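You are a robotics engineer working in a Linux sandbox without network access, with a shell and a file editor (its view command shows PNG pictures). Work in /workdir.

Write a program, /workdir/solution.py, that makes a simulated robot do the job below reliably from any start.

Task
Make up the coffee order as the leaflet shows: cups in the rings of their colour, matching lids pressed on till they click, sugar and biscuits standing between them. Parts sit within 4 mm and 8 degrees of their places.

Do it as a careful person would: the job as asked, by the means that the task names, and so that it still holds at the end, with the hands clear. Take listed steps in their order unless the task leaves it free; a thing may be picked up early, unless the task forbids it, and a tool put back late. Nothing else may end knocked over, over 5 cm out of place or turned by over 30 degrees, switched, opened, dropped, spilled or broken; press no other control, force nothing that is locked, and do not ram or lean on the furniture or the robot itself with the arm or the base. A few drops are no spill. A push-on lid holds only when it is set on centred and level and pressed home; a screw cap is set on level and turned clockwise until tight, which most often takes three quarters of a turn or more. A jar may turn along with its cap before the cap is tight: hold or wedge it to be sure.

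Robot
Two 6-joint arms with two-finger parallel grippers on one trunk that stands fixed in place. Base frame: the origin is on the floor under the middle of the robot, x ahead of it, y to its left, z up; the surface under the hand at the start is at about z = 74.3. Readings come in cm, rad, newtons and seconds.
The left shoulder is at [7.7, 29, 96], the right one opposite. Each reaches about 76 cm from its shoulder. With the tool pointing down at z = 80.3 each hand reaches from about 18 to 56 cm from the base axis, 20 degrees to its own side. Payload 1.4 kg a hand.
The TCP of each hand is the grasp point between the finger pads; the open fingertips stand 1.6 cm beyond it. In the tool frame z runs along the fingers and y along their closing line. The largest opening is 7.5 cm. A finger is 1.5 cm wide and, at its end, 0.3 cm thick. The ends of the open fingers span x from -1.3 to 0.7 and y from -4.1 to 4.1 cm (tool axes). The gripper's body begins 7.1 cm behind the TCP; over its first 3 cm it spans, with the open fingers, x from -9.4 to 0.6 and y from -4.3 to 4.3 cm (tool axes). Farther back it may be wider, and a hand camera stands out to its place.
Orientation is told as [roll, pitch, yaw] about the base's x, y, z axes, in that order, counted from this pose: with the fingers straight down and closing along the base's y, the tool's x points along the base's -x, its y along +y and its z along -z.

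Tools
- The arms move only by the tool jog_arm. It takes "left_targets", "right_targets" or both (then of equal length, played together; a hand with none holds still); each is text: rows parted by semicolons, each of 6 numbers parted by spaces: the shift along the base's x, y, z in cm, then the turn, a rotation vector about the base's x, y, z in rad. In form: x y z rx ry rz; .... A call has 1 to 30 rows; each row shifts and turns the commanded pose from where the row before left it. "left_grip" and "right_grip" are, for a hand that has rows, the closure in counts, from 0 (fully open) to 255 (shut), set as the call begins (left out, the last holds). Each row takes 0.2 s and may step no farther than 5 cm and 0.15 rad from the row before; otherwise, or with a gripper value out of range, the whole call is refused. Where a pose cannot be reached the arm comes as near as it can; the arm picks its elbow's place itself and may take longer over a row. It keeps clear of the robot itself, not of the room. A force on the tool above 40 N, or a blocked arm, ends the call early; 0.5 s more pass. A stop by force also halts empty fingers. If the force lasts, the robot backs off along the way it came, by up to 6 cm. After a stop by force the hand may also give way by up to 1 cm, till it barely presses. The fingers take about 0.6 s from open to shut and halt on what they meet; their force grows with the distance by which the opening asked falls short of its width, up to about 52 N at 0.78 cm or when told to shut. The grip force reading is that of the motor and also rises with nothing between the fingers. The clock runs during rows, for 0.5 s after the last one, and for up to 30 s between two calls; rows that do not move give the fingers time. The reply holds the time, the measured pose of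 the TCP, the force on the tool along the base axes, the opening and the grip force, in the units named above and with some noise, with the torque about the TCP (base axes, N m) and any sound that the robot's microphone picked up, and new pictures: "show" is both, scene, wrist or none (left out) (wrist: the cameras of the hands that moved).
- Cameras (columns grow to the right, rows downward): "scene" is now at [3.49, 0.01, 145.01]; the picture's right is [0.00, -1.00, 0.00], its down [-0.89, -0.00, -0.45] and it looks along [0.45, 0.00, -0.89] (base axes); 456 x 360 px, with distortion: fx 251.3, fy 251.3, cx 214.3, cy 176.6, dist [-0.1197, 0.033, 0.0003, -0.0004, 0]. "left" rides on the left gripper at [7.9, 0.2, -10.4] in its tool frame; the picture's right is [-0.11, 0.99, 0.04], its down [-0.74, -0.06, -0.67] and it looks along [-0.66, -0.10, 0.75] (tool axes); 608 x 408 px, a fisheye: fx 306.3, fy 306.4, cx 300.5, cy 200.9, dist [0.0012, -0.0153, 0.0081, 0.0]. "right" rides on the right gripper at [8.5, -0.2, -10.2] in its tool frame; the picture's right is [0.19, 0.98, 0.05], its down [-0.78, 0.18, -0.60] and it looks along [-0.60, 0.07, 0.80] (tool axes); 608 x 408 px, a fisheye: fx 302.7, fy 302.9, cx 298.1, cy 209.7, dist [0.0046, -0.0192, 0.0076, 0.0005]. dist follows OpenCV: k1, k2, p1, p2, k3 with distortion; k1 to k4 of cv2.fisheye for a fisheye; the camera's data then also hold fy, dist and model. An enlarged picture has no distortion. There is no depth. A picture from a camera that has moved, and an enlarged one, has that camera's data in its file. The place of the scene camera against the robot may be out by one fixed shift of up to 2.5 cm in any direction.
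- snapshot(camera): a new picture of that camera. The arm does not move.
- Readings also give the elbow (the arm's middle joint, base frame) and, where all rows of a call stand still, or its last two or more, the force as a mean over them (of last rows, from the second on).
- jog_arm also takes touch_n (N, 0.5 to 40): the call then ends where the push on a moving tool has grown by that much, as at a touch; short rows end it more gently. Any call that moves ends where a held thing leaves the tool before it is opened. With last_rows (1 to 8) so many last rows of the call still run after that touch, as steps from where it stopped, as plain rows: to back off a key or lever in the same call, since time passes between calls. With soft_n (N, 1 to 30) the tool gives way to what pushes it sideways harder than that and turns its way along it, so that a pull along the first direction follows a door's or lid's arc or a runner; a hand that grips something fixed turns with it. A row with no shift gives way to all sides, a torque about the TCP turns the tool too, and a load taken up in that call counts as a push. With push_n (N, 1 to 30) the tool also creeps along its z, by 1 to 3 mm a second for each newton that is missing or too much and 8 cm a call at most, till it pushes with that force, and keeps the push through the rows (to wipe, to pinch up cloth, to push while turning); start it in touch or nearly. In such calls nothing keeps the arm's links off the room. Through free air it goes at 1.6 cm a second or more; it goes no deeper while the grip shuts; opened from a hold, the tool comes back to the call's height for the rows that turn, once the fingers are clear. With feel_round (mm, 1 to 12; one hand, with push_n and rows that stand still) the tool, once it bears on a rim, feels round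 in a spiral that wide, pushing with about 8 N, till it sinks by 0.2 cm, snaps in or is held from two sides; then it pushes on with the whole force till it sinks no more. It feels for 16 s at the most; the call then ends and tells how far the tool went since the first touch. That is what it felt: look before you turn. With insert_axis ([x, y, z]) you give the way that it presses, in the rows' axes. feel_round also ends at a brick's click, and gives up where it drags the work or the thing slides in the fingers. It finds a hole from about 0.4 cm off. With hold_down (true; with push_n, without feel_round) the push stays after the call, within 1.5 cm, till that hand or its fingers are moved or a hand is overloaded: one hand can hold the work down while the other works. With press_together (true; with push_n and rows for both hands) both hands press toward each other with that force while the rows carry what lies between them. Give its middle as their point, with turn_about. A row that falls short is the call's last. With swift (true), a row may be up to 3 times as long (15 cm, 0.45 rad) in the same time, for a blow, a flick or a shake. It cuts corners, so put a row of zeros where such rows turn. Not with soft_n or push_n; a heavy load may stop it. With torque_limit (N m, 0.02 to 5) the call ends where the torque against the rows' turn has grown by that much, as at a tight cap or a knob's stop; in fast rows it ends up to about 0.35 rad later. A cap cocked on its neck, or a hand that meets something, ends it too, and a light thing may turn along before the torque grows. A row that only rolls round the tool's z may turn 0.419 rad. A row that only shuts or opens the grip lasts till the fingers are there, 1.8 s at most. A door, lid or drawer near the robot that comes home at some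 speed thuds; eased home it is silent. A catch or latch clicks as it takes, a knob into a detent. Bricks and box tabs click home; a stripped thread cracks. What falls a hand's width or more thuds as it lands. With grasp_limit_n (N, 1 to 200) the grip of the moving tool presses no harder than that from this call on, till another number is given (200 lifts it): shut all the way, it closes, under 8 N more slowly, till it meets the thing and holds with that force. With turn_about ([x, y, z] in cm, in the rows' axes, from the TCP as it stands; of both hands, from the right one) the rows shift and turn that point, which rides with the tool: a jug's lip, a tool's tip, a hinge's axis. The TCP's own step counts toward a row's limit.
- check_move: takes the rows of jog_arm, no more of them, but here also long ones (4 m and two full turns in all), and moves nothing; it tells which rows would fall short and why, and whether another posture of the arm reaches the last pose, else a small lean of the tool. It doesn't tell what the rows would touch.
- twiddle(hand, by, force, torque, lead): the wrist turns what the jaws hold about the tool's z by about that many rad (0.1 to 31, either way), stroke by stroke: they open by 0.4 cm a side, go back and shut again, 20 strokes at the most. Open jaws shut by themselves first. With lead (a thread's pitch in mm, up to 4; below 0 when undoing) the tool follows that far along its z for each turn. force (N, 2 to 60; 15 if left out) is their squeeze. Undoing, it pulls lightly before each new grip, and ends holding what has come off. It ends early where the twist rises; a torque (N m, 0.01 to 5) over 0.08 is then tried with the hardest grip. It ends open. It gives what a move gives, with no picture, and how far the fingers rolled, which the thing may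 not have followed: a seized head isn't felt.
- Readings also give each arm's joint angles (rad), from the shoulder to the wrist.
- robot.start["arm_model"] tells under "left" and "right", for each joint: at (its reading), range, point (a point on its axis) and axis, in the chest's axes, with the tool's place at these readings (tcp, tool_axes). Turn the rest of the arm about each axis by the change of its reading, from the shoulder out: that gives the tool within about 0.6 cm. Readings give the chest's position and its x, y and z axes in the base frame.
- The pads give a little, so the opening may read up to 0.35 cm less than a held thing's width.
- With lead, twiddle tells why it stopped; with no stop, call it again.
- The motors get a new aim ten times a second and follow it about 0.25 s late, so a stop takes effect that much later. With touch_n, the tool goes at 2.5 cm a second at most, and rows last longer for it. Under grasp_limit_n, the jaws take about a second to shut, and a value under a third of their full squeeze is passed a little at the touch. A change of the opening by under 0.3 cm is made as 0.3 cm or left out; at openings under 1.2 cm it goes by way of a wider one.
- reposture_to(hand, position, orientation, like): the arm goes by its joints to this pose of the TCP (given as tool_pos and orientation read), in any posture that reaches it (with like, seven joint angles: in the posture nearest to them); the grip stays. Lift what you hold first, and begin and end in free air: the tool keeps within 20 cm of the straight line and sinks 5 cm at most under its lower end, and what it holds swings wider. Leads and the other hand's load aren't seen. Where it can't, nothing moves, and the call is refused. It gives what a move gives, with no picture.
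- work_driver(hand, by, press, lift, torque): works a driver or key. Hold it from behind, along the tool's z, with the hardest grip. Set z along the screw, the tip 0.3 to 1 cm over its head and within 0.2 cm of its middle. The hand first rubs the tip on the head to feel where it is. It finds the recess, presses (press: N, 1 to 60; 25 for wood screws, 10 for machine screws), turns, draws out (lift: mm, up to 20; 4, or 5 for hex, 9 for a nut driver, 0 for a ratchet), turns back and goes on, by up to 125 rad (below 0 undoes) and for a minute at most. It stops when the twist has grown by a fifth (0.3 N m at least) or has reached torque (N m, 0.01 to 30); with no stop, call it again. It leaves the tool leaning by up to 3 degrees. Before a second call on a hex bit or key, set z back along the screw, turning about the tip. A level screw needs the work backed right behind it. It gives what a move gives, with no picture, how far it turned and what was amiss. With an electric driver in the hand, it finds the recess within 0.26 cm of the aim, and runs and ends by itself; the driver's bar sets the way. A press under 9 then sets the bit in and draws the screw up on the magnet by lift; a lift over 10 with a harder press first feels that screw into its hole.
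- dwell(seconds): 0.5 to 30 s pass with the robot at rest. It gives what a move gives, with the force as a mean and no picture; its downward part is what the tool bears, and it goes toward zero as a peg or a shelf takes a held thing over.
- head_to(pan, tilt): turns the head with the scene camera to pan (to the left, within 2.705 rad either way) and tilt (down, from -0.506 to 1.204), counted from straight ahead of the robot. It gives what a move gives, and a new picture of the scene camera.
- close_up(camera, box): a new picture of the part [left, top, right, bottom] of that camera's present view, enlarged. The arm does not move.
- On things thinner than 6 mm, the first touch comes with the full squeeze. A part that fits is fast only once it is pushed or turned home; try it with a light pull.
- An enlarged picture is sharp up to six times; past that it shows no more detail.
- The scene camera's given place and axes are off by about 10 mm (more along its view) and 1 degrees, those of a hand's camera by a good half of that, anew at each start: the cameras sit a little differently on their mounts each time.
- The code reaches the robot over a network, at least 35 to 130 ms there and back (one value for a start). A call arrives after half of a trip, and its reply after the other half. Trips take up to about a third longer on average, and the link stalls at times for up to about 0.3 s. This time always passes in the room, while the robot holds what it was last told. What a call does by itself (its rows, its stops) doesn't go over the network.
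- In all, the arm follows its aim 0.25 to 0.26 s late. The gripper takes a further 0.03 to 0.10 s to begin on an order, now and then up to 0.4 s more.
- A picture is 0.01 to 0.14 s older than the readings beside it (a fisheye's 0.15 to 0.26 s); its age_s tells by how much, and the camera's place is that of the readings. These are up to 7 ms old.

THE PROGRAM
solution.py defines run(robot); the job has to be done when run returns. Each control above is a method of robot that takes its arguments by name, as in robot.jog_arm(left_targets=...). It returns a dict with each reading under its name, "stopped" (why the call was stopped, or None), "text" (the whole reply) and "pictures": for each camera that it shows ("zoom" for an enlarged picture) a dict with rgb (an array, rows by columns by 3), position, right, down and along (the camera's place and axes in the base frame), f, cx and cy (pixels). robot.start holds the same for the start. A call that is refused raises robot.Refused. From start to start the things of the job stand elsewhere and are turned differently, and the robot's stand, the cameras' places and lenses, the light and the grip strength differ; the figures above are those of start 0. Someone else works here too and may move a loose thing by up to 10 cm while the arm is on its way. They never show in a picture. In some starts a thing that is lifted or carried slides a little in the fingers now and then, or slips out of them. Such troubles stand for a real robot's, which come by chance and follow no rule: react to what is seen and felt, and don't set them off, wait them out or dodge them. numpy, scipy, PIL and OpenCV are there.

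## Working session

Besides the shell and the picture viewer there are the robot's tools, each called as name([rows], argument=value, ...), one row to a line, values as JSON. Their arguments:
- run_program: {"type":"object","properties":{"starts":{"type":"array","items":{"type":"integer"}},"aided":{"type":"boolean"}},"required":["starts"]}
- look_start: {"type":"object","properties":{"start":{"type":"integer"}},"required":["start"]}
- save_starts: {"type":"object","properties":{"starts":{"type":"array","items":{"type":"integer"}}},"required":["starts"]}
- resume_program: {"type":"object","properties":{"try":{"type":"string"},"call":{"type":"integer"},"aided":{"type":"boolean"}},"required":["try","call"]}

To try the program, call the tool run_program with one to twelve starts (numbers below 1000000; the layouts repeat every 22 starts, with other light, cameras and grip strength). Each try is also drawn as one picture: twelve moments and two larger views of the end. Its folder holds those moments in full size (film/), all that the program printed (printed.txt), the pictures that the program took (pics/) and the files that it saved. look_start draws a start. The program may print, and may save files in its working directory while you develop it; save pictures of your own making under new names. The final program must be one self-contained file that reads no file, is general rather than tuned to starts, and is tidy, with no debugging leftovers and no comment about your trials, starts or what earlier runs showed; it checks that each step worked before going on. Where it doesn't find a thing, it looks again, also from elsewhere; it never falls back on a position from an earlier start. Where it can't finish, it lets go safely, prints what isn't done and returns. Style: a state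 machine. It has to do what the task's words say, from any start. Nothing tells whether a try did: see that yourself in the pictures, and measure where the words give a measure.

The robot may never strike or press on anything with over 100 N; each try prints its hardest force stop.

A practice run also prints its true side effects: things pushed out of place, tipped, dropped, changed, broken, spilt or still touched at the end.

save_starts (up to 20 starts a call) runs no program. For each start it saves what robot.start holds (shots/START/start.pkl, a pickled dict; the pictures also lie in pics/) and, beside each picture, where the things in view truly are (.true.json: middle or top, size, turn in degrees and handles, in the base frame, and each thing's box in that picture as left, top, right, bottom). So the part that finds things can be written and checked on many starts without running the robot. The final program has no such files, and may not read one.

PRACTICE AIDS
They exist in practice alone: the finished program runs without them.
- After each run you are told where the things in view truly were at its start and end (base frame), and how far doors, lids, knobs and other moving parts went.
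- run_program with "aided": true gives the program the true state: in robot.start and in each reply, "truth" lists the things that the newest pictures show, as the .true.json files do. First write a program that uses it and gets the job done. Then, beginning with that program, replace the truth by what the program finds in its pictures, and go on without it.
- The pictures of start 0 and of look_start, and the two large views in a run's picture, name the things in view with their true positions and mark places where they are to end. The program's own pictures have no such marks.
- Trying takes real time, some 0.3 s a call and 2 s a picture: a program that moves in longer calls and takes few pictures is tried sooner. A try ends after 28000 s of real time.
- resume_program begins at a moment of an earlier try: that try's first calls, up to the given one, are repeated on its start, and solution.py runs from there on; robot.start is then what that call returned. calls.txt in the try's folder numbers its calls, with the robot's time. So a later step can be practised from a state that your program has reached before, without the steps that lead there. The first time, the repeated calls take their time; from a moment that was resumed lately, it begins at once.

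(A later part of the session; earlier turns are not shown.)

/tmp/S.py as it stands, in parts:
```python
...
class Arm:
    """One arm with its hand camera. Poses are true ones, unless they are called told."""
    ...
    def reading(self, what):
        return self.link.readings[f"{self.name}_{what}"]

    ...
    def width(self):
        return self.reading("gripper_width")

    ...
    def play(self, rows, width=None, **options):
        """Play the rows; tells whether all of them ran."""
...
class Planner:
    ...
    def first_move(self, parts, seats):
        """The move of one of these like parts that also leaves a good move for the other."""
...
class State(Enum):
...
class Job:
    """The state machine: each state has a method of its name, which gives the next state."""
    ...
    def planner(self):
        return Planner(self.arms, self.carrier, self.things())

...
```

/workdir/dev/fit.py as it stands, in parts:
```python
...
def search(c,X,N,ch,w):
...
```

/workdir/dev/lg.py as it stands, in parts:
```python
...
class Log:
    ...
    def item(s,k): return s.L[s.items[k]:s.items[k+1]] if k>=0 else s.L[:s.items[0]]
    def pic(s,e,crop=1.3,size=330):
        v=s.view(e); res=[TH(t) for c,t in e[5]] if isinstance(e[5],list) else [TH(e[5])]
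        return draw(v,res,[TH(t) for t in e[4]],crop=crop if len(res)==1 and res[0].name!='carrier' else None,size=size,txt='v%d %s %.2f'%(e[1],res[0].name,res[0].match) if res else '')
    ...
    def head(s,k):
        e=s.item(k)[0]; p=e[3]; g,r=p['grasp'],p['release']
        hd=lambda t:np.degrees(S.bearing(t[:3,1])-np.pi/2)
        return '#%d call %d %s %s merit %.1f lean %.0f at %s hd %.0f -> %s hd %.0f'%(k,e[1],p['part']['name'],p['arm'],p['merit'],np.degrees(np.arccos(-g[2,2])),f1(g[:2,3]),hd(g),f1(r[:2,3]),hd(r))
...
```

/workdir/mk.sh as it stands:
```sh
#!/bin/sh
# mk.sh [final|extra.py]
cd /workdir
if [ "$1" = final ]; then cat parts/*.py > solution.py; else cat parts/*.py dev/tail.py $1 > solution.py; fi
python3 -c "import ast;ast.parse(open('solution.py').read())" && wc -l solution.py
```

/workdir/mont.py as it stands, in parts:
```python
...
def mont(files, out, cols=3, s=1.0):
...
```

View /workdir/v/a.png

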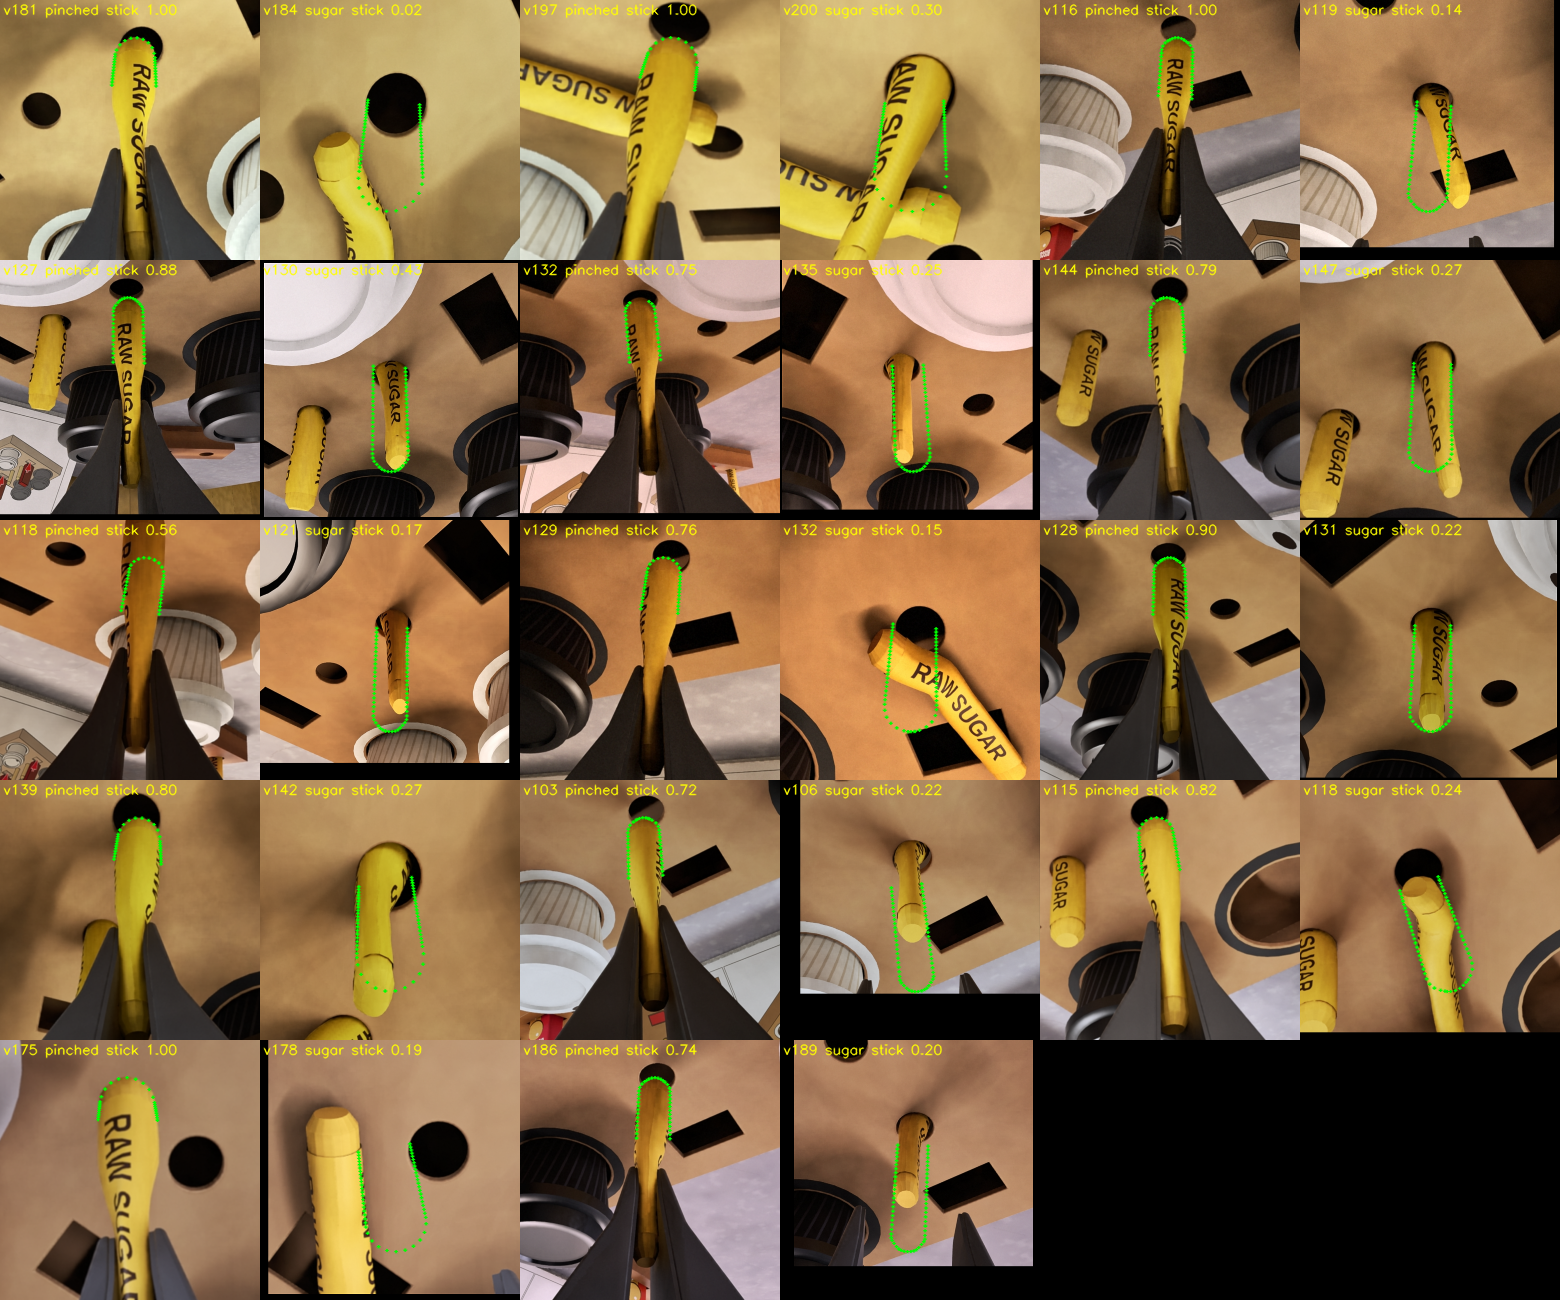

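```bash
cd /workdir/dev && export OMP_NUM_THREADS=1 && python3 -c "
from lg import *
g=Log('9:2')
for e in g.item(9):
    if e[0]=='call' and e[1] in (388,389,390,416,422):
        print(e[1],[t for t in e[4]['truth'] if 'stick' in t['name']])
        if e[1]==389: print(e[4]['text'][:900])
for s in (0,1,3,5,7,8,9):
    g=Log('9:%d'%s)
    for k in range(len(g.items)-1):
        if 'stick' in g.head(k):
            I=g.item(k); h=I[0][3]['arm']; C=[e for e in I if e[0]=='call' and e[2]=='jog_arm']
            i=[n for n,e in enumerate(C) if 'grasp_limit_n' in e[3]][0]
            print(s,C[i][3][h+'_grip'],[(e[4][h+'_gripper_width'],e[4][h+'_grip_force']) for e in C[i:i+3]])
"
cat > /workdir/dev/x1.py <<'EOF'

import re
_m = re.search(r"start(\d+)", os.getcwd())
_K = int(_m.group(1)) if _m else None
print("cwd", os.getcwd())
for _k in ("cup", "lid", "biscuit"): pass
def _choose(self):
    seats = [s for s in self.seats if s.kind == "stick" and not s.part]
    parts = [t for t in self.loose if t.kind == "stick"]
    if not seats or not parts or self.setbacks["sugar stick"] > 2: return State.FINISH
    self.plan = self.planner().first_move(parts, seats)
    return State.APPROACH
Job.choose = _choose
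_VAR = [(1.05, 200), (0.95, 200), (0.85, 200), (0, 1), (0, 2), (0, 3)]
_cnt = [0]
_grip = Arm.grip
def _g(self, width, **o):
    if "grasp_limit_n" in o:
        k = _K if _K is not None else int(self.link.robot.start["left_tool_pos"][0] * 100)
        w, lim = _VAR[(k + 3 * _cnt[0]) % 6]; _cnt[0] += 1
        _grip(self, w * width / 0.6, grasp_limit_n=lim)
        a = self.width(), self.reading("grip_force")
        self.play(np.zeros((10, 6)))
        print("grip", w, lim, "s %.2f" % (width / 0.6), a, self.width(), self.reading("grip_force"))
    else: _grip(self, width, **o)
Arm.grip = _g
EOF
cd /workdir && ./mk.sh dev/x1.py
```

```text
388 [{'name': 'sugar stick', 'centre': [56.2, 33.6, 77.2], 'corners': [[55.9, 34.1, 80.7], [55.9, 33.0, 80.7], [56.5, 33.0, 73.8], [56.5, 34.1, 73.8]], 'top_z': 80.7}, {'name': 'sugar stick', 'centre': [63.3, -18.7, 77.2], 'corners': [[63.8, -18.3, 73.8], [62.8, -18.5, 73.8], [62.9, -19.1, 80.7], [63.9, -18.9, 80.7]], 'top_z': 80.7}]
389 [{'name': 'sugar stick', 'centre': [56.2, 33.4, 77.2], 'corners': [[56.4, 34.1, 73.8], [55.4, 33.3, 77.2], [55.9, 32.9, 76.0], [57.0, 33.4, 79.5]], 'top_z': 80.8}, {'name': 'sugar stick', 'centre': [63.3, -18.7, 77.2], 'corners': [[63.8, -18.3, 73.8], [62.8, -18.5, 73.8], [62.9, -19.1, 80.7], [63.9, -18.9, 80.7]], 'top_z': 80.7}]
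t: 539.0
left_tool_pos: [56.1, 33.61, 79.45]
left_orientation: [-0.033, -0.377, 0.063]
left_ft_force: [0.6, -0.2, 1.4]
left_mean force: [-0.02, -0.11, 0.24]
left_moment: [0.03, 0.1, 0.04]
left_gripper_width: 0.24
left_grip_force: 32.2
left_joint angles: [-0.084, 0.871, 0.0, 1.332, 0.564, 1.531, -0.019]
left_elbow: [28.11, 31.81, 113.01]
right_tool_pos: [20.02, -47.83, 99.5]
right_orientation: [-0.026, 0.002, -0.529]
right_ft_force: [-0.4, 0.9, -0.6]
right_mean force: [-0.49, 1.12, -0.62]
right_moment: [-0.02, -0.01, 0.01]
right_gripper_width: 7.48
right_grip_force: 0.0
right_joint angles: [-0.829, -0.019, 0.0, 1.787, 1.368, 1.595, -0.3]
right_elbow: [7.0, -31.12, 122.4]
left joints allow a turn about the tool's z of: [2.094, -2.094]
chest position: [-0.01, -0.01, 96.01]
chest axes: [[1.0, 0.0, 0.0], [0.0, 1.0, 0.0], [0.0, 0.0, 1.0]]
head pan, tilt: [0.0, 1.0]
stopped in row 4 (left hand)
390 [{'name': 'sugar stick', 'centre': [56.1, 33.4, 85.0], 'corners': [[56.2, 34.1, 81.6], [55.4, 33.5, 81.6], [55.7, 32.9, 83.8], [56.9, 33.4, 87.3]], 'top_z': 88.5}, {'name': 'sugar stick', 'centre': [63.3, -18.7, 77.2], 'corners': [[63.8, -18.3, 73.8], [62.8, -18.5, 73.8], [62.9, -19.1, 80.7], [63.9, -18.9, 80.7]], 'top_z': 80.7}]
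416 [{'name': 'sugar stick', 'centre': [40.7, 5.8, 77.6], 'corners': [[39.6, 7.1, 76.0], [39.2, 6.3, 76.1], [41.9, 4.8, 80.3], [41.9, 5.3, 80.2]], 'top_z': 80.5}, {'name': 'sugar stick', 'centre': [63.3, -18.7, 77.2], 'corners': [[63.8, -18.3, 73.8], [62.8, -18.5, 73.8], [62.9, -19.1, 80.7], [63.9, -18.9, 80.7]], 'top_z': 80.7}]
422 [{'name': 'sugar stick', 'centre': [42.0, 3.7, 76.5], 'corners': [[39.5, 5.5, 76.6], [39.1, 4.6, 76.5], [44.2, 1.5, 76.4], [44.9, 2.3, 76.4]], 'top_z': 77.0}, {'name': 'sugar stick', 'centre': [63.3, -18.7, 77.2], 'corners': [[63.8, -18.3, 73.8], [62.8, -18.5, 73.8], [62.9, -19.1, 80.7], [63.9, -18.9, 80.7]], 'top_z': 80.7}]
0 234 [(0.63, 5.2), (0.63, 5.5), (0.63, 5.0)]
0 234 [(0.69, 0.6), (0.65, 1.0), (0.65, 1.2)]
1 236 [(0.61, 2.4), (0.61, 2.5), (0.61, 2.8)]
1 236 [(0.63, 4.7), (0.63, 4.0), (0.63, 4.5)]
3 236 [(0.26, 31.6), (0.56, 2.6), (0.56, 2.9)]
3 236 [(0.54, 2.4), (0.54, 2.1), (0.54, 2.7)]
5 236 [(0.24, 32.5), (0.56, 2.6), (0.56, 2.6)]
5 236 [(0.54, 2.9), (0.54, 3.3), (0.54, 2.8)]
7 235 [(0.7, 1.7), (0.61, 5.4), (0.61, 5.9)]
7 235 [(0.63, 1.9), (0.63, 1.3), (0.63, 1.4)]
8 233 [(0.69, 4.8), (0.69, 4.8), (0.68, 4.3)]
8 233 [(0.65, 5.4), (0.65, 5.0), (0.65, 4.9)]
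9 235 [(0.66, 3.9), (0.66, 4.0), (0.66, 4.2)]
9 235 [(0.59, 2.8), (0.59, 3.6), (0.59, 2.8)]
1430 solution.py
```

run_program(starts=[0,1,2,3,4,5], aided=true)

```text
start 0: the program ran to its end; ended at 170 s after 128 calls; force stops 0; side effects: none; picture: runs/010_start0/film.png
truly, at the start (base frame, cm): cup carrier middle [36.4, -2.5, 75.8], turned -16.0 degrees; black piccolo cup middle [26.2, 21.5, 77.4], turned -111.0 degrees; black piccolo cup middle [38.2, 18.6, 77.4], turned -131.0 degrees; white piccolo cup middle [30.1, -21.4, 77.4], turned -76.0 degrees; white piccolo cup middle [40.7, -23.2, 77.4], turned -111.0 degrees; wrapped biscuit middle [55.5, 23.0, 78.6], turned 103.0 degrees; sugar stick middle [54.1, 29.0, 78.7]; wrapped biscuit middle [54.0, -27.8, 78.6], turned 73.0 degrees; sugar stick middle [53.1, -33.9, 78.7]; black piccolo lid middle [34.5, 34.2, 75.1], turned -78.0 degrees; black piccolo lid middle [45.3, 30.6, 75.1], turned -50.0 degrees; white piccolo lid middle [25.1, -34.5, 75.1], turned -20.0 degrees; white piccolo lid middle [36.5, -37.2, 75.1], turned 7.0 degrees; sugar caddy middle [54.8, 25.8, 75.6], turned -77.0 degrees; sugar caddy middle [53.6, -30.7, 75.6], turned -99.0 degrees; leaflet middle [67.3, -2.8, 87.7], turned -99.0 degrees
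truly, at the end (base frame, cm): cup carrier middle [36.4, -2.5, 75.8], turned -16.0 degrees; black piccolo cup middle [26.2, 21.5, 77.4], turned -111.0 degrees; black piccolo cup middle [38.2, 18.6, 77.4], turned -131.0 degrees; white piccolo cup middle [30.1, -21.4, 77.4], turned -76.0 degrees; white piccolo cup middle [40.7, -23.2, 77.4], turned -111.0 degrees; wrapped biscuit middle [55.5, 23.0, 78.6], turned 103.0 degrees; sugar stick middle [36.7, -0.3, 78.4]; wrapped biscuit middle [54.0, -27.8, 78.6], turned 73.0 degrees; sugar stick middle [35.8, -4.6, 78.5]; black piccolo lid middle [34.5, 34.2, 75.1], turned -78.0 degrees; black piccolo lid middle [45.3, 30.6, 75.1], turned -50.0 degrees; white piccolo lid middle [25.1, -34.5, 75.1], turned -20.0 degrees; white piccolo lid middle [36.5, -37.2, 75.1], turned 7.0 degrees
cwd /workdir/runs/010_start0
grip 1.05 200 s 1.01 (1.09, 1.5) 1.09 1.4
grip 0 1 s 1.01 (1.18, 1.1) 1.18 0.7
Not done: white cup, white lid, black cup, black lid, biscuit, white cup, white lid, black cup, black lid, biscuit
calls 128 views 48 real 249 cpu 16

start 1: the program ran to its end; ended at 240 s after 215 calls; force stops 0; side effects: none; picture: runs/010_start1/film.png
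truly, at the start (base frame, cm): cup carrier middle [46.8, 9.0, 74.6], turned -96.0 degrees; black piccolo cup middle [32.0, 23.4, 76.1], turned -79.0 degrees; black piccolo cup middle [46.7, 28.8, 76.1], turned -94.0 degrees; white piccolo cup middle [32.3, -15.5, 76.1], turned -87.0 degrees; white piccolo cup middle [39.5, -18.3, 76.1], turned -111.0 degrees; wrapped biscuit middle [60.5, 31.5, 77.1], turned 132.0 degrees; sugar stick middle [56.6, 35.7, 77.2]; wrapped biscuit middle [61.7, -10.7, 77.1], turned 96.0 degrees; sugar stick middle [62.3, -16.3, 77.2]; black piccolo lid middle [32.7, 36.3, 73.9], turned -48.0 degrees; black piccolo lid middle [46.5, 38.5, 73.9], turned -71.0 degrees; white piccolo lid middle [40.4, -27.8, 73.9], turned -25.0 degrees; white piccolo lid middle [50.1, -28.4, 73.9], turned 67.0 degrees; sugar caddy middle [58.7, 33.4, 74.4], turned -48.0 degrees; sugar caddy middle [62.0, -13.3, 74.4], turned -84.0 degrees
truly, at the end (base frame, cm): cup carrier middle [46.7, 9.1, 74.6], turned -96.0 degrees; black piccolo cup middle [32.0, 23.4, 76.1], turned -79.0 degrees; black piccolo cup middle [46.7, 28.8, 76.1], turned -94.0 degrees; white piccolo cup middle [32.3, -15.5, 76.1], turned -87.0 degrees; white piccolo cup middle [39.5, -18.3, 76.1], turned -111.0 degrees; wrapped biscuit middle [60.5, 31.5, 77.1], turned 132.0 degrees; sugar stick middle [48.7, 8.7, 76.8]; wrapped biscuit middle [61.7, -10.7, 77.1], turned 96.0 degrees; sugar stick middle [47.5, 10.9, 76.5]; black piccolo lid middle [32.7, 36.3, 73.9], turned -48.0 degrees; black piccolo lid middle [46.5, 38.5, 73.9], turned -71.0 degrees; white piccolo lid middle [40.4, -27.8, 73.9], turned -25.0 degrees; white piccolo lid middle [50.1, -28.4, 73.9], turned 67.0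 degrees
cwd /workdir/runs/010_start1
grip 0.95 200 s 0.94 (0.89, 2.6) 0.89 1.7
grip 0 2 s 0.94 (0.78, 3.1) 0.78 2.5
Not done: white cup, white lid, black cup, black lid, biscuit, white cup, white lid, black cup, black lid, biscuit
calls 215 views 84 real 403 cpu 19

start 2: the program ran to its end; ended at 183 s after 133 calls; force stops 0; side effects: none; picture: runs/010_start2/film.png
truly, at the start (base frame, cm): cup carrier middle [41.7, 6.3, 74.6], turned 90.0 degrees; black piccolo cup middle [30.7, 27.8, 76.1], turned 67.0 degrees; black piccolo cup middle [45.8, 25.5, 76.1], turned -69.0 degrees; white piccolo cup middle [40.6, -13.7, 76.1], turned -80.0 degrees; white piccolo cup middle [49.0, -13.6, 76.1], turned -92.0 degrees; wrapped biscuit middle [58.5, 28.5, 77.1], turned 115.0 degrees; sugar stick middle [56.2, 33.6, 77.2]; wrapped biscuit middle [63.5, -13.1, 77.1], turned 88.0 degrees; sugar stick middle [63.3, -18.7, 77.2]; black piccolo lid middle [33.1, 39.9, 74.0], turned -65.0 degrees; black piccolo lid middle [51.1, 45.0, 74.0], turned -62.0 degrees; white piccolo lid middle [40.9, -24.9, 74.0], turned -52.0 degrees; white piccolo lid middle [55.6, -27.4, 74.0], turned 100.0 degrees; sugar caddy middle [63.4, -15.7, 74.4], turned -92.0 degrees
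truly, at the end (base frame, cm): cup carrier middle [40.1, 5.9, 74.6], turned 90.0 degrees; black piccolo cup middle [30.7, 27.8, 76.1], turned 67.0 degrees; black piccolo cup middle [45.8, 25.5, 76.1], turned -69.0 degrees; white piccolo cup middle [40.6, -13.7, 76.1], turned -80.0 degrees; white piccolo cup middle [49.0, -13.6, 76.1], turned -92.0 degrees; wrapped biscuit middle [58.5, 28.5, 77.1], turned 115.0 degrees; sugar stick middle [38.0, 5.8, 77.0]; wrapped biscuit middle [63.5, -13.1, 77.1], turned 88.0 degrees; sugar stick middle [45.0, 7.0, 76.7]; black piccolo lid middle [33.1, 39.9, 74.0], turned -65.0 degrees; black piccolo lid middle [51.1, 45.0, 74.0], turned -62.0 degrees; white piccolo lid middle [40.9, -24.9, 74.0], turned -52.0 degrees; white piccolo lid middle [55.6, -27.4, 74.0], turned 100.0 degrees
cwd /workdir/runs/010_start2
grip 0.85 200 s 0.92 (0.73, 0.0) 0.73 0.0
grip 0 3 s 0.92 (0.57, 4.9) 0.57 4.4
Not done: white cup, white lid, black cup, black lid, biscuit, white cup, white lid, black cup, black lid, biscuit
calls 133 views 52 real 267 cpu 18

start 3: the program ran to its end; ended at 177 s after 129 calls; force stops 0; side effects: none; picture: runs/010_start3/film.png
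truly, at the start (base frame, cm): cup carrier middle [42.6, 0.1, 75.3], turned -175.0 degrees; black piccolo cup middle [36.1, 23.3, 76.8], turned -85.0 degrees; black piccolo cup middle [59.6, 15.6, 76.8], turned -60.0 degrees; white piccolo cup middle [31.6, -16.5, 76.8], turned -106.0 degrees; white piccolo cup middle [43.8, -19.2, 76.8], turned -37.0 degrees; wrapped biscuit middle [64.9, 26.1, 77.9], turned 86.0 degrees; sugar stick middle [65.1, 31.8, 78.0]; wrapped biscuit middle [66.2, -17.5, 77.9], turned 66.0 degrees; sugar stick middle [63.8, -22.7, 78.0]; black piccolo lid middle [41.4, 37.2, 74.6], turned 138.0 degrees; black piccolo lid middle [50.1, 27.3, 74.6], turned -92.0 degrees; white piccolo lid middle [39.4, -34.4, 74.6], turned -22.0 degrees; white piccolo lid middle [56.0, -32.3, 74.6], turned 60.0 degrees; sugar caddy middle [65.1, -19.9, 75.1], turned -114.0 degrees
truly, at the end (base frame, cm): cup carrier middle [42.6, 0.1, 75.3], turned -175.0 degrees; black piccolo cup middle [36.1, 23.3, 76.8], turned -85.0 degrees; black piccolo cup middle [59.6, 15.6, 76.8], turned -60.0 degrees; white piccolo cup middle [31.6, -16.5, 76.8], turned -106.0 degrees; white piccolo cup middle [43.8, -19.2, 76.8], turned -37.0 degrees; wrapped biscuit middle [64.9, 26.1, 77.9], turned 86.0 degrees; sugar stick middle [42.5, 1.9, 77.7]; wrapped biscuit middle [66.2, -17.5, 77.9], turned 66.0 degrees; sugar stick middle [42.6, -1.8, 77.8]; black piccolo lid middle [41.4, 37.2, 74.6], turned 138.0 degrees; black piccolo lid middle [50.1, 27.3, 74.6], turned -92.0 degrees; white piccolo lid middle [39.4, -34.4, 74.6], turned -22.0 degrees; white piccolo lid middle [56.0, -32.3, 74.6], turned 60.0 degrees
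cwd /workdir/runs/010_start3
grip 0 1 s 0.95 (0.7, 3.5) 0.7 3.2
grip 1.05 200 s 0.95 (1.02, 0.2) 1.02 0.5
Not done: white cup, white lid, black cup, black lid, biscuit, white cup, white lid, black cup, black lid, biscuit
calls 129 views 47 real 262 cpu 18

start 4: the program ran to its end; ended at 176 s after 128 calls; force stops 0; side effects: none; picture: runs/010_start4/film.png
truly, at the start (base frame, cm): cup carrier middle [33.3, 2.5, 75.9], turned -115.0 degrees; black piccolo cup middle [31.3, 21.9, 77.5], turned -101.0 degrees; black piccolo cup middle [39.0, 22.6, 77.5], turned -105.0 degrees; white piccolo cup middle [24.7, -18.9, 77.5], turned 180.0 degrees; white piccolo cup middle [49.6, -16.5, 77.5], turned -111.0 degrees; wrapped biscuit middle [52.6, 22.5, 78.6], turned 108.0 degrees; sugar stick middle [50.6, 28.1, 78.7]; wrapped biscuit middle [52.8, -26.4, 78.6], turned 111.0 degrees; sugar stick middle [54.8, -31.9, 78.7]; black piccolo lid middle [31.3, 34.6, 75.2], turned -51.0 degrees; black piccolo lid middle [42.8, 34.0, 75.2], turned -155.0 degrees; white piccolo lid middle [23.8, -35.2, 75.2], turned 24.0 degrees; white piccolo lid middle [38.3, -27.7, 75.2], turned -6.0 degrees; sugar caddy middle [51.7, 25.1, 75.7], turned -70.0 degrees; sugar caddy middle [53.8, -29.0, 75.7], turned -69.0 degrees; leaflet middle [66.1, -1.1, 86.8], turned -88.0 degrees
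truly, at the end (base frame, cm): cup carrier middle [33.3, 2.5, 75.9], turned -115.0 degrees; black piccolo cup middle [31.3, 21.9, 77.5], turned -101.0 degrees; black piccolo cup middle [39.0, 22.6, 77.5], turned -105.0 degrees; white piccolo cup middle [24.7, -18.9, 77.5], turned 180.0 degrees; white piccolo cup middle [49.6, -16.5, 77.5], turned -111.0 degrees; wrapped biscuit middle [52.6, 22.5, 78.6], turned 108.0 degrees; sugar stick middle [35.2, 1.6, 78.5]; wrapped biscuit middle [52.8, -26.4, 78.6], turned 111.0 degrees; sugar stick middle [31.5, 3.3, 78.5]; black piccolo lid middle [31.3, 34.6, 75.2], turned -51.0 degrees; black piccolo lid middle [42.8, 34.0, 75.2], turned -155.0 degrees; white piccolo lid middle [23.8, -35.2, 75.2], turned 24.0 degrees; white piccolo lid middle [38.3, -27.7, 75.2], turned -6.0 degrees
cwd /workdir/runs/010_start4
grip 0 2 s 0.99 (0.89, 2.3) 0.89 1.9
grip 0.95 200 s 0.99 (0.89, 1.6) 0.89 0.8
Not done: white cup, white lid, black cup, black lid, biscuit, white cup, white lid, black cup, black lid, biscuit
calls 128 views 49 real 257 cpu 17

start 5: the program ran to its end; ended at 266 s after 235 calls; force stops 0; side effects: none; picture: runs/010_start5/film.png
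truly, at the start (base frame, cm): cup carrier middle [46.0, 8.2, 75.1], turned 92.0 degrees; black piccolo cup middle [28.5, 25.2, 76.6], turned -66.0 degrees; black piccolo cup middle [36.9, 26.6, 76.6], turned -77.0 degrees; white piccolo cup middle [40.6, -18.8, 76.6], turned -69.0 degrees; white piccolo cup middle [50.0, -12.4, 76.6], turned -80.0 degrees; wrapped biscuit middle [61.6, 31.4, 77.7], turned 80.0 degrees; sugar stick middle [62.6, 37.1, 77.8]; wrapped biscuit middle [59.8, -23.6, 77.7], turned 107.0 degrees; sugar stick middle [61.4, -29.1, 77.8]; black piccolo lid middle [31.6, 39.0, 74.4], turned -94.0 degrees; black piccolo lid middle [48.5, 27.6, 74.4], turned -22.0 degrees; white piccolo lid middle [35.7, -28.1, 74.4], turned 22.0 degrees; white piccolo lid middle [51.4, -27.0, 74.4], turned 50.0 degrees; sugar caddy middle [62.1, 34.1, 74.9], turned -100.0 degrees
truly, at the end (base frame, cm): cup carrier middle [45.8, 8.3, 75.1], turned 92.0 degrees; black piccolo cup middle [28.5, 25.2, 76.6], turned -66.0 degrees; black piccolo cup middle [36.9, 26.6, 76.6], turned -77.0 degrees; white piccolo cup middle [40.6, -18.8, 76.6], turned -69.0 degrees; white piccolo cup middle [50.0, -12.4, 76.6], turned -80.0 degrees; wrapped biscuit middle [61.6, 31.4, 77.7], turned 80.0 degrees; sugar stick middle [47.5, 8.4, 77.4]; wrapped biscuit middle [59.8, -23.6, 77.7], turned 107.0 degrees; sugar stick middle [44.4, 11.4, 77.1]; black piccolo lid middle [31.6, 39.0, 74.4], turned -94.0 degrees; black piccolo lid middle [48.5, 27.6, 74.4], turned -22.0 degrees; white piccolo lid middle [35.7, -28.1, 74.4], turned 22.0 degrees; white piccolo lid middle [51.4, -27.0, 74.4], turned 50.0 degrees
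cwd /workdir/runs/010_start5
grip 0 3 s 0.94 (0.56, 4.3) 0.56 4.8
grip 0.85 200 s 0.94 (0.82, 2.4) 0.82 2.8
Not done: white cup, white lid, black cup, black lid, biscuit, white cup, white lid, black cup, black lid, biscuit
calls 235 views 68 real 457 cpu 19
```

```bash
cd /workdir/dev && export OMP_NUM_THREADS=1 && cat > st.py <<'EOF'
from lg import *
import sys
ims=[]
for s in sys.argv[2:]:
    g=Log(sys.argv[1]+':'+s)
    for k in range(len(g.items)-1):
        if 'stick' in g.head(k):
            I=g.item(k)
            E=[e for e in I if e[0] in('fit','seek') and 'stick' in e[3]['name']]
            P=[e for e in E if 'pinched' in e[3]['name']]
            print(s,g.head(k),E[0][1],E[-1][1],len(E))
            if P: ims+= [g.pic(P[0],size=250,crop=1.4),g.pic(P[-1],size=250,crop=1.4),g.pic(E[-1],size=250,crop=1.6)]
mont(ims,'/workdir/v/a.png',6)
EOF
python3 st.py 10 0 1 2 3 4 5
```

```text
0 #0 call 39 sugar stick left merit 2.0 lean 20 at [53.5 29.2] hd -1 -> [36.7 -0.1] hd -44 24 32 6
0 #1 call 84 sugar stick right merit 1.9 lean 20 at [52.9 -33.2] hd -4 -> [35.6 -4.6] hd 53 36 44 6
1 #0 call 39 sugar stick left merit 2.0 lean 20 at [55.0 36.4] hd 7 -> [47.4 9.6] hd -26 24 31 5
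1 #1 call 87 sugar stick right merit 1.1 lean 34 at [61.2 -15.6] hd 15 -> [43.3 9.8] hd 23 35 80 25
2 #0 call 38 sugar stick left merit 2.0 lean 20 at [55.5 33.1] hd 4 -> [39.2 6.0] hd -36 24 31 5
2 #1 call 83 sugar stick right merit 1.3 lean 30 at [62.6 -18.9] hd 11 -> [43.0 5.8] hd 20 35 47 9
3 #0 call 38 sugar stick right merit 1.1 lean 34 at [64.1 -21.6] hd 8 -> [42.9 -1.3] hd 38 24 31 5
3 #1 call 82 sugar stick left merit 1.1 lean 34 at [64.9 32.8] hd 3 -> [42.6 3.1] hd -60 35 43 6
4 #0 call 41 sugar stick left merit 2.0 lean 20 at [51.3 27.9] hd -3 -> [36.0 1.5] hd -43 26 33 5
4 #1 call 83 sugar stick right merit 1.9 lean 20 at [55.5 -32.0] hd -2 -> [32.2 3.0] hd 52 37 45 6
5 #0 call 39 sugar stick right merit 1.3 lean 30 at [61.1 -28.9] hd 1 -> [43.8 8.0] hd 45 24 53 27
5 #1 call 193 sugar stick left merit 1.3 lean 30 at [62.3 37.0] hd 7 -> [47.7 8.4] hd -15 57 64 5
```

View /workdir/v/a.png

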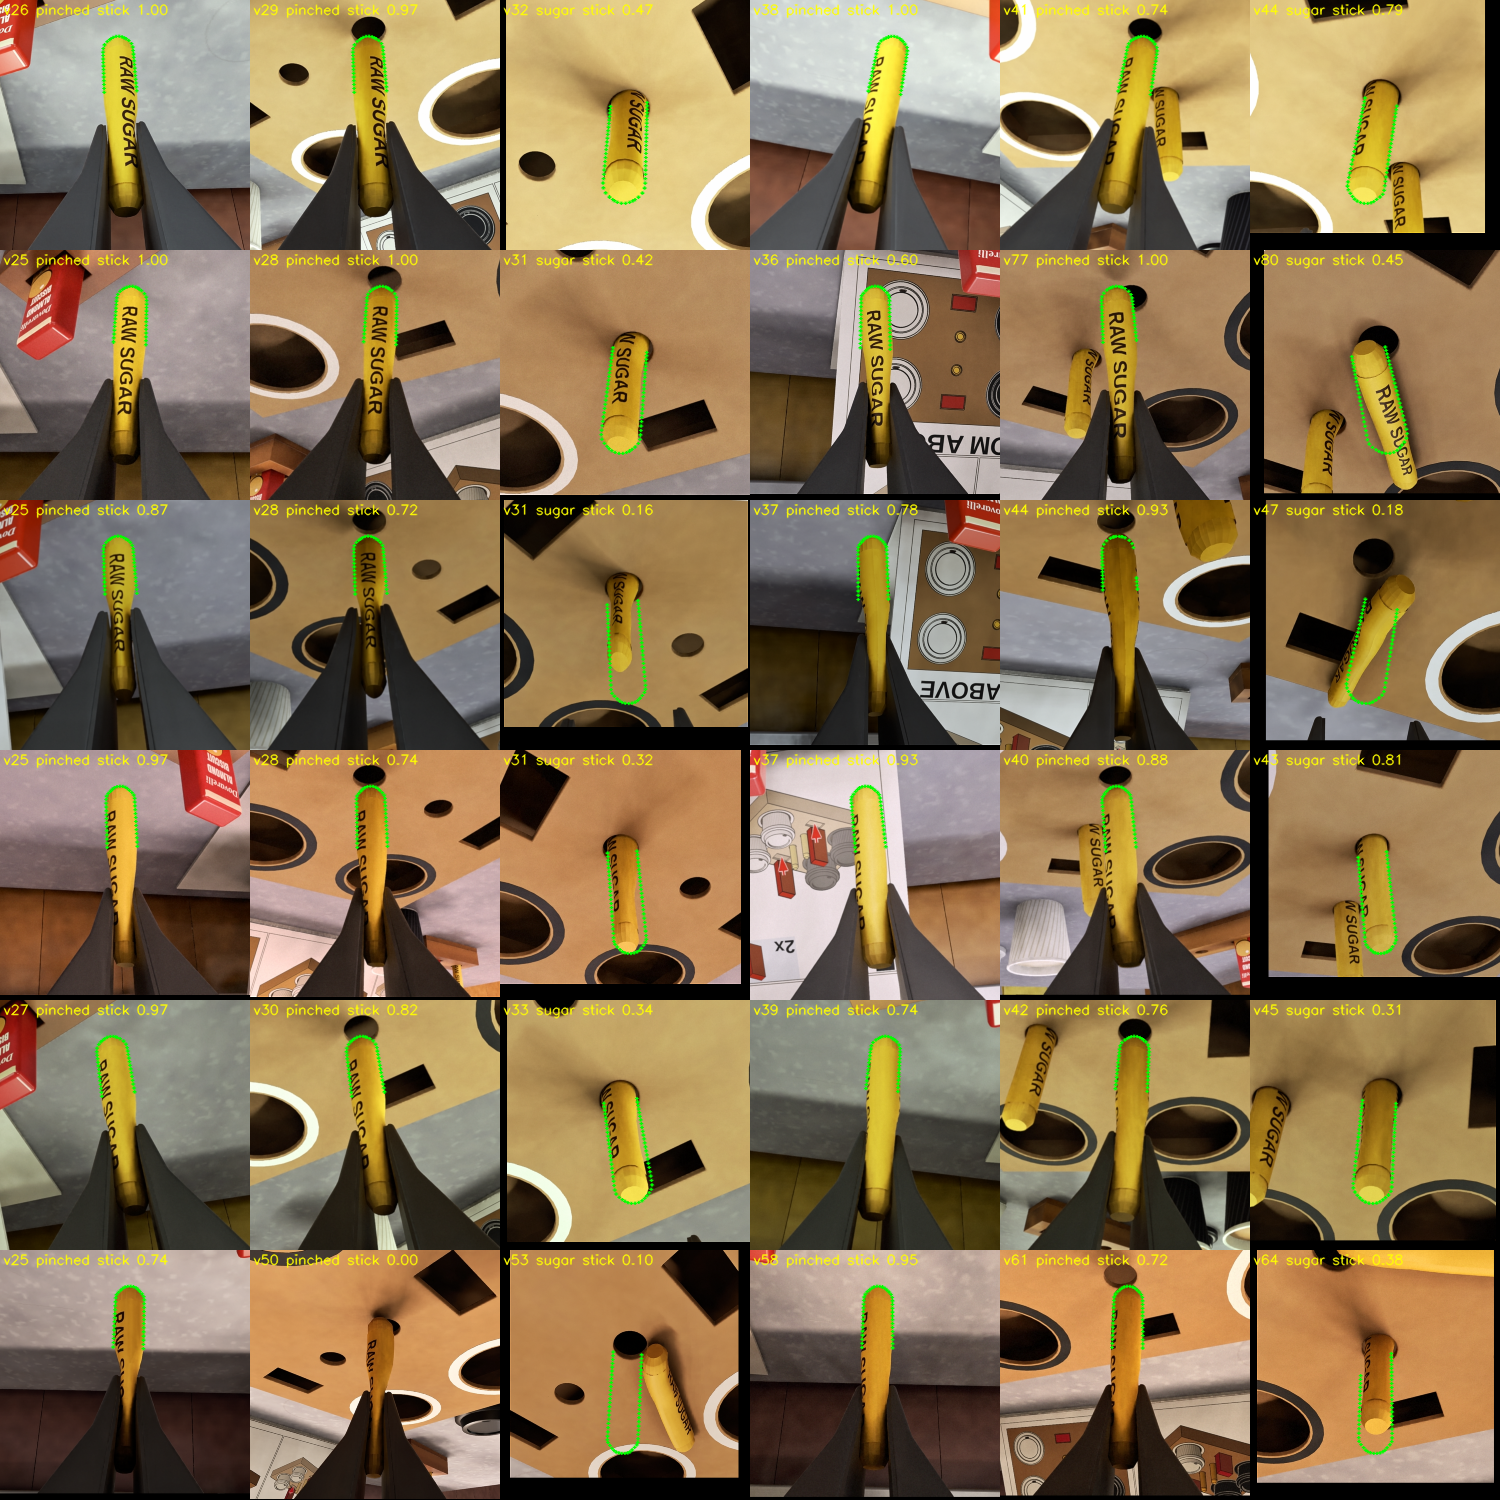

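```bash
cd /workdir/dev && export OMP_NUM_THREADS=1 && cat >> lg.py <<'EOF'
    def summary(s):
        for k in range(len(s.items)-1):
            I=s.item(k); st=''.join({'approach':'a','grasp':'g','carry':'c','aim':'A','insert':'I','release':'R','back_off':'B'}.get(e[2],'' if e[2] in('survey','choose') else '('+e[2]+')') for e in I if e[0]=='state')
            ev=[(e[1],e[4].get('heard') or e[4].get('stopped')[15:70]) for e in I if e[0]=='call' and (e[4].get('stopped') or e[4].get('heard') not in(None,'snap'))]
            print(s.head(k),st,ev or '')
EOF
python3 -c "
from lg import *
for r in ('9:0','9:8','9:9','9:7'):
    print(r); g=Log(r); g.summary()
"
```

```text
9:0
#0 call 39 black cup left merit 1.9 lean 20 at [37.8 18.8] hd -19 -> [29.8 4.4] hd -59 agcAIR 
#1 call 82 black cup left merit 1.6 lean 20 at [26.0 21.7] hd -71 -> [27.4 -4.5] hd -70 agcAIR 
#2 call 121 white cup right merit 2.0 lean 20 at [40.6 -22.8] hd 12 -> [45.0 -0.1] hd 37 agcAIR 
#3 call 161 white cup right merit 1.8 lean 20 at [30.2 -21.3] hd 44 -> [42.5 -9.0] hd 30 agcAIR 
#4 call 200 white lid right merit 2.0 lean 20 at [36.4 -36.6] hd -12 -> [44.9 -0.2] hd 37 agcAIR 
#5 call 240 white lid right merit 1.5 lean 15 at [25.4 -34.0] hd -72 -> [42.6 -8.9] hd 30 agcAIR 
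#6 call 281 black lid left merit 2.0 lean 20 at [44.6 30.7] hd 1 -> [29.7 4.4] hd -47 agcAIAIAIAIAIAIAIAIR [(317, '4 (left hand): the force on the tool passed its limit a'), (340, '3 (left hand): the force on the tool passed its limit a'), (363, '4 (left hand): the force on the tool passed its limit a')]
#7 call 494 black lid left merit 2.0 lean 20 at [33.9 34.2] hd 9 -> [27.6 -5.0] hd -58 agB [(499, '2 (left hand): the force on the tool passed its limit a')]
#8 call 506 black lid left merit 2.0 lean 20 at [34.1 34.2] hd 9 -> [27.6 -5.0] hd -58 agcAIR 
#9 call 544 sugar stick left merit 2.0 lean 20 at [53.5 29.2] hd -1 -> [37.1 -0.5] hd -45 agcAIR [(556, '3 (left hand): the held thing left the tool; the comman')]
#10 call 593 sugar stick right merit 1.9 lean 20 at [52.9 -33.2] hd -4 -> [36.0 -5.0] hd 52 agcAIR [(605, '3 (right hand): the held thing left the tool; the comma')]
#11 call 643 biscuit right merit 1.7 lean 20 at [53.7 -27.2] hd -8 -> [38.2 3.1] hd 75 agcAIR 
#12 call 689 biscuit left merit 1.6 lean 20 at [55.0 23.2] hd 14 -> [35.1 -8.6] hd -105 agcAIR(finish) 
9:8
#0 call 40 white cup right merit 2.0 lean 20 at [33.1 -16.5] hd 26 -> [43.7 -5.9] hd 33 agcAIR 
#1 call 81 white cup right merit 2.0 lean 20 at [42.3 -17.0] hd 20 -> [33.9 -5.0] hd 42 agB [(91, '14 (right hand): the held thing left the tool; the comm')]
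#2 call 98 white cup right merit 2.0 lean 20 at [41.7 -16.4] hd 21 -> [33.9 -5.0] hd 42 agcAIR 
#3 call 140 black cup left merit 2.0 lean 20 at [44.8 24.5] hd -8 -> [45.4 10.9] hd -26 agcAIR 
#4 call 180 black cup left merit 1.7 lean 20 at [31.3 25.0] hd -48 -> [35.6 11.9] hd -31 aB 
#5 call 190 white lid right merit 2.0 lean 20 at [44.8 -33.7] hd -5 -> [43.5 -5.8] hd 33 agcAIR 
#6 call 237 white lid right merit 1.5 lean 20 at [28.2 -29.6] hd -60 -> [34.0 -4.9] hd 42 agcAIR 
#7 call 276 black lid left merit 2.0 lean 20 at [45.7 35.0] hd 7 -> [45.5 11.0] hd -26 agcAIR 
#8 call 317 sugar stick left merit 2.0 lean 20 at [56.1 36.8] hd 8 -> [42.1 3.1] hd -37 agcAIR 
#9 call 362 sugar stick right merit 2.0 lean 20 at [54.7 -25.4] hd 5 -> [37.6 3.2] hd 46 agcAIR 
#10 call 411 biscuit left merit 1.8 lean 20 at [56.4 30.4] hd 2 -> [46.4 2.5] hd -6 agcAIR 
#11 call 456 biscuit right merit 1.5 lean 20 at [54.2 -19.0] hd 4 -> [33.2 3.8] hd -6 agcAIR(finish) 
9:9
#0 call 39 white cup right merit 2.0 lean 20 at [43.5 -18.0] hd 18 -> [29.0 4.6] hd 56 agcAIR 
#1 call 80 white cup left merit 1.9 lean 20 at [26.7 -18.3] hd -79 -> [28.4 -4.1] hd -69 agcAIR 
#2 call 120 black cup left merit 2.0 lean 20 at [42.6 24.1] hd -9 -> [43.6 -5.3] hd -43 agcAIR 
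#3 call 160 black cup left merit 1.7 lean 20 at [30.4 25.8] hd -46 -> [44.3 3.8] hd -46 agcAIR 
#4 call 205 white lid right merit 2.0 lean 20 at [35.2 -28.7] hd 3 -> [28.8 4.4] hd 56 agcAIAIR [(212, '1 (right hand): the held thing left the tool; the comma'), (240, '3 (right hand): the force on the tool passed its limit ')]
#5 call 269 white lid right merit 1.5 lean 20 at [25.9 -27.7] hd 67 -> [28.4 -4.5] hd 61 agcAIR 
#6 call 308 black lid left merit 2.0 lean 20 at [51.3 37.6] hd 10 -> [43.7 -5.1] hd -43 agcAIR 
#7 call 348 black lid left merit 1.7 lean 20 at [30.7 33.7] hd 45 -> [44.3 3.8] hd -34 agcAIR [(355, '3 (left hand): the held thing left the tool; the comman')]
#8 call 384 sugar stick left merit 2.0 lean 20 at [53.5 25.5] hd -5 -> [36.3 -2.1] hd -47 agcAIAIAIAIAIAIAIAIR [(396, '3 (left hand): the held thing left the tool; the comman')]
#9 call 539 sugar stick right merit 2.0 lean 20 at [54.6 -26.8] hd 4 -> [36.6 1.7] hd 46 agcAIR 
#10 call 581 biscuit right merit 1.7 lean 20 at [52.0 -21.6] hd 27 -> [37.0 5.6] hd 86 agcAIR 
#11 call 624 biscuit left merit 1.6 lean 20 at [53.0 19.6] hd -6 -> [36.1 -6.1] hd -94 agcAIAIAIAIR(finish) 
9:7
#0 call 39 white cup right merit 1.9 lean 20 at [37.5 -16.5] hd 23 -> [25.8 -0.2] hd 68 agcAIR 
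#1 call 81 white cup right merit 1.8 lean 20 at [29.4 -17.4] hd 52 -> [25.5 9.0] hd 76 agcAIR 
#2 call 121 black cup left merit 2.0 lean 20 at [36.4 20.7] hd -17 -> [41.3 0.8] hd -40 agcAIR 
#3 call 164 white lid right merit 2.0 lean 20 at [34.6 -34.5] hd -9 -> [25.7 -0.2] hd 57 agB [(171, '1 (right hand): the force on the tool passed its limit ')]
#4 call 178 black cup left merit 1.4 lean 20 at [22.0 23.9] hd -94 -> [40.9 10.0] hd -42 aB 
#5 call 188 black cup left merit 1.8 lean 20 at [31.1 21.4] hd -43 -> [40.9 10.0] hd -42 agcAIR 
#6 call 228 white lid right merit 2.0 lean 20 at [34.7 -34.4] hd -9 -> [25.7 -0.2] hd 57 agcAIR 
#7 call 268 white lid right merit 1.5 lean 20 at [25.9 -30.7] hd -63 -> [25.5 9.1] hd 63 agcAIR 
#8 call 319 black lid left merit 2.0 lean 20 at [44.1 33.3] hd 5 -> [41.1 1.0] hd -40 agcAIR 
#9 call 361 black lid left merit 1.8 lean 20 at [31.7 36.0] hd 38 -> [40.8 10.0] hd -30 agcAIR [(368, '3 (left hand): the held thing left the tool; the comman')]
#10 call 400 sugar stick right merit 2.0 lean 20 at [45.6 -31.5] hd -2 -> [33.5 2.7] hd 50 agcAIR [(410, '2 (right hand): the held thing left the tool; the comma')]
#11 call 442 sugar stick left merit 1.8 lean 20 at [54.0 31.3] hd 2 -> [33.4 7.2] hd -64 agcAIR [(453, '1 (left hand): the held thing left the tool; the comman')]
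#12 call 487 biscuit right merit 1.7 lean 20 at [47.2 -25.7] hd -15 -> [33.4 10.9] hd -268 agcAIR 
#13 call 533 biscuit left merit 1.7 lean 20 at [52.7 25.6] hd -14 -> [33.8 -1.0] hd -88 agcAIR(finish) 
```

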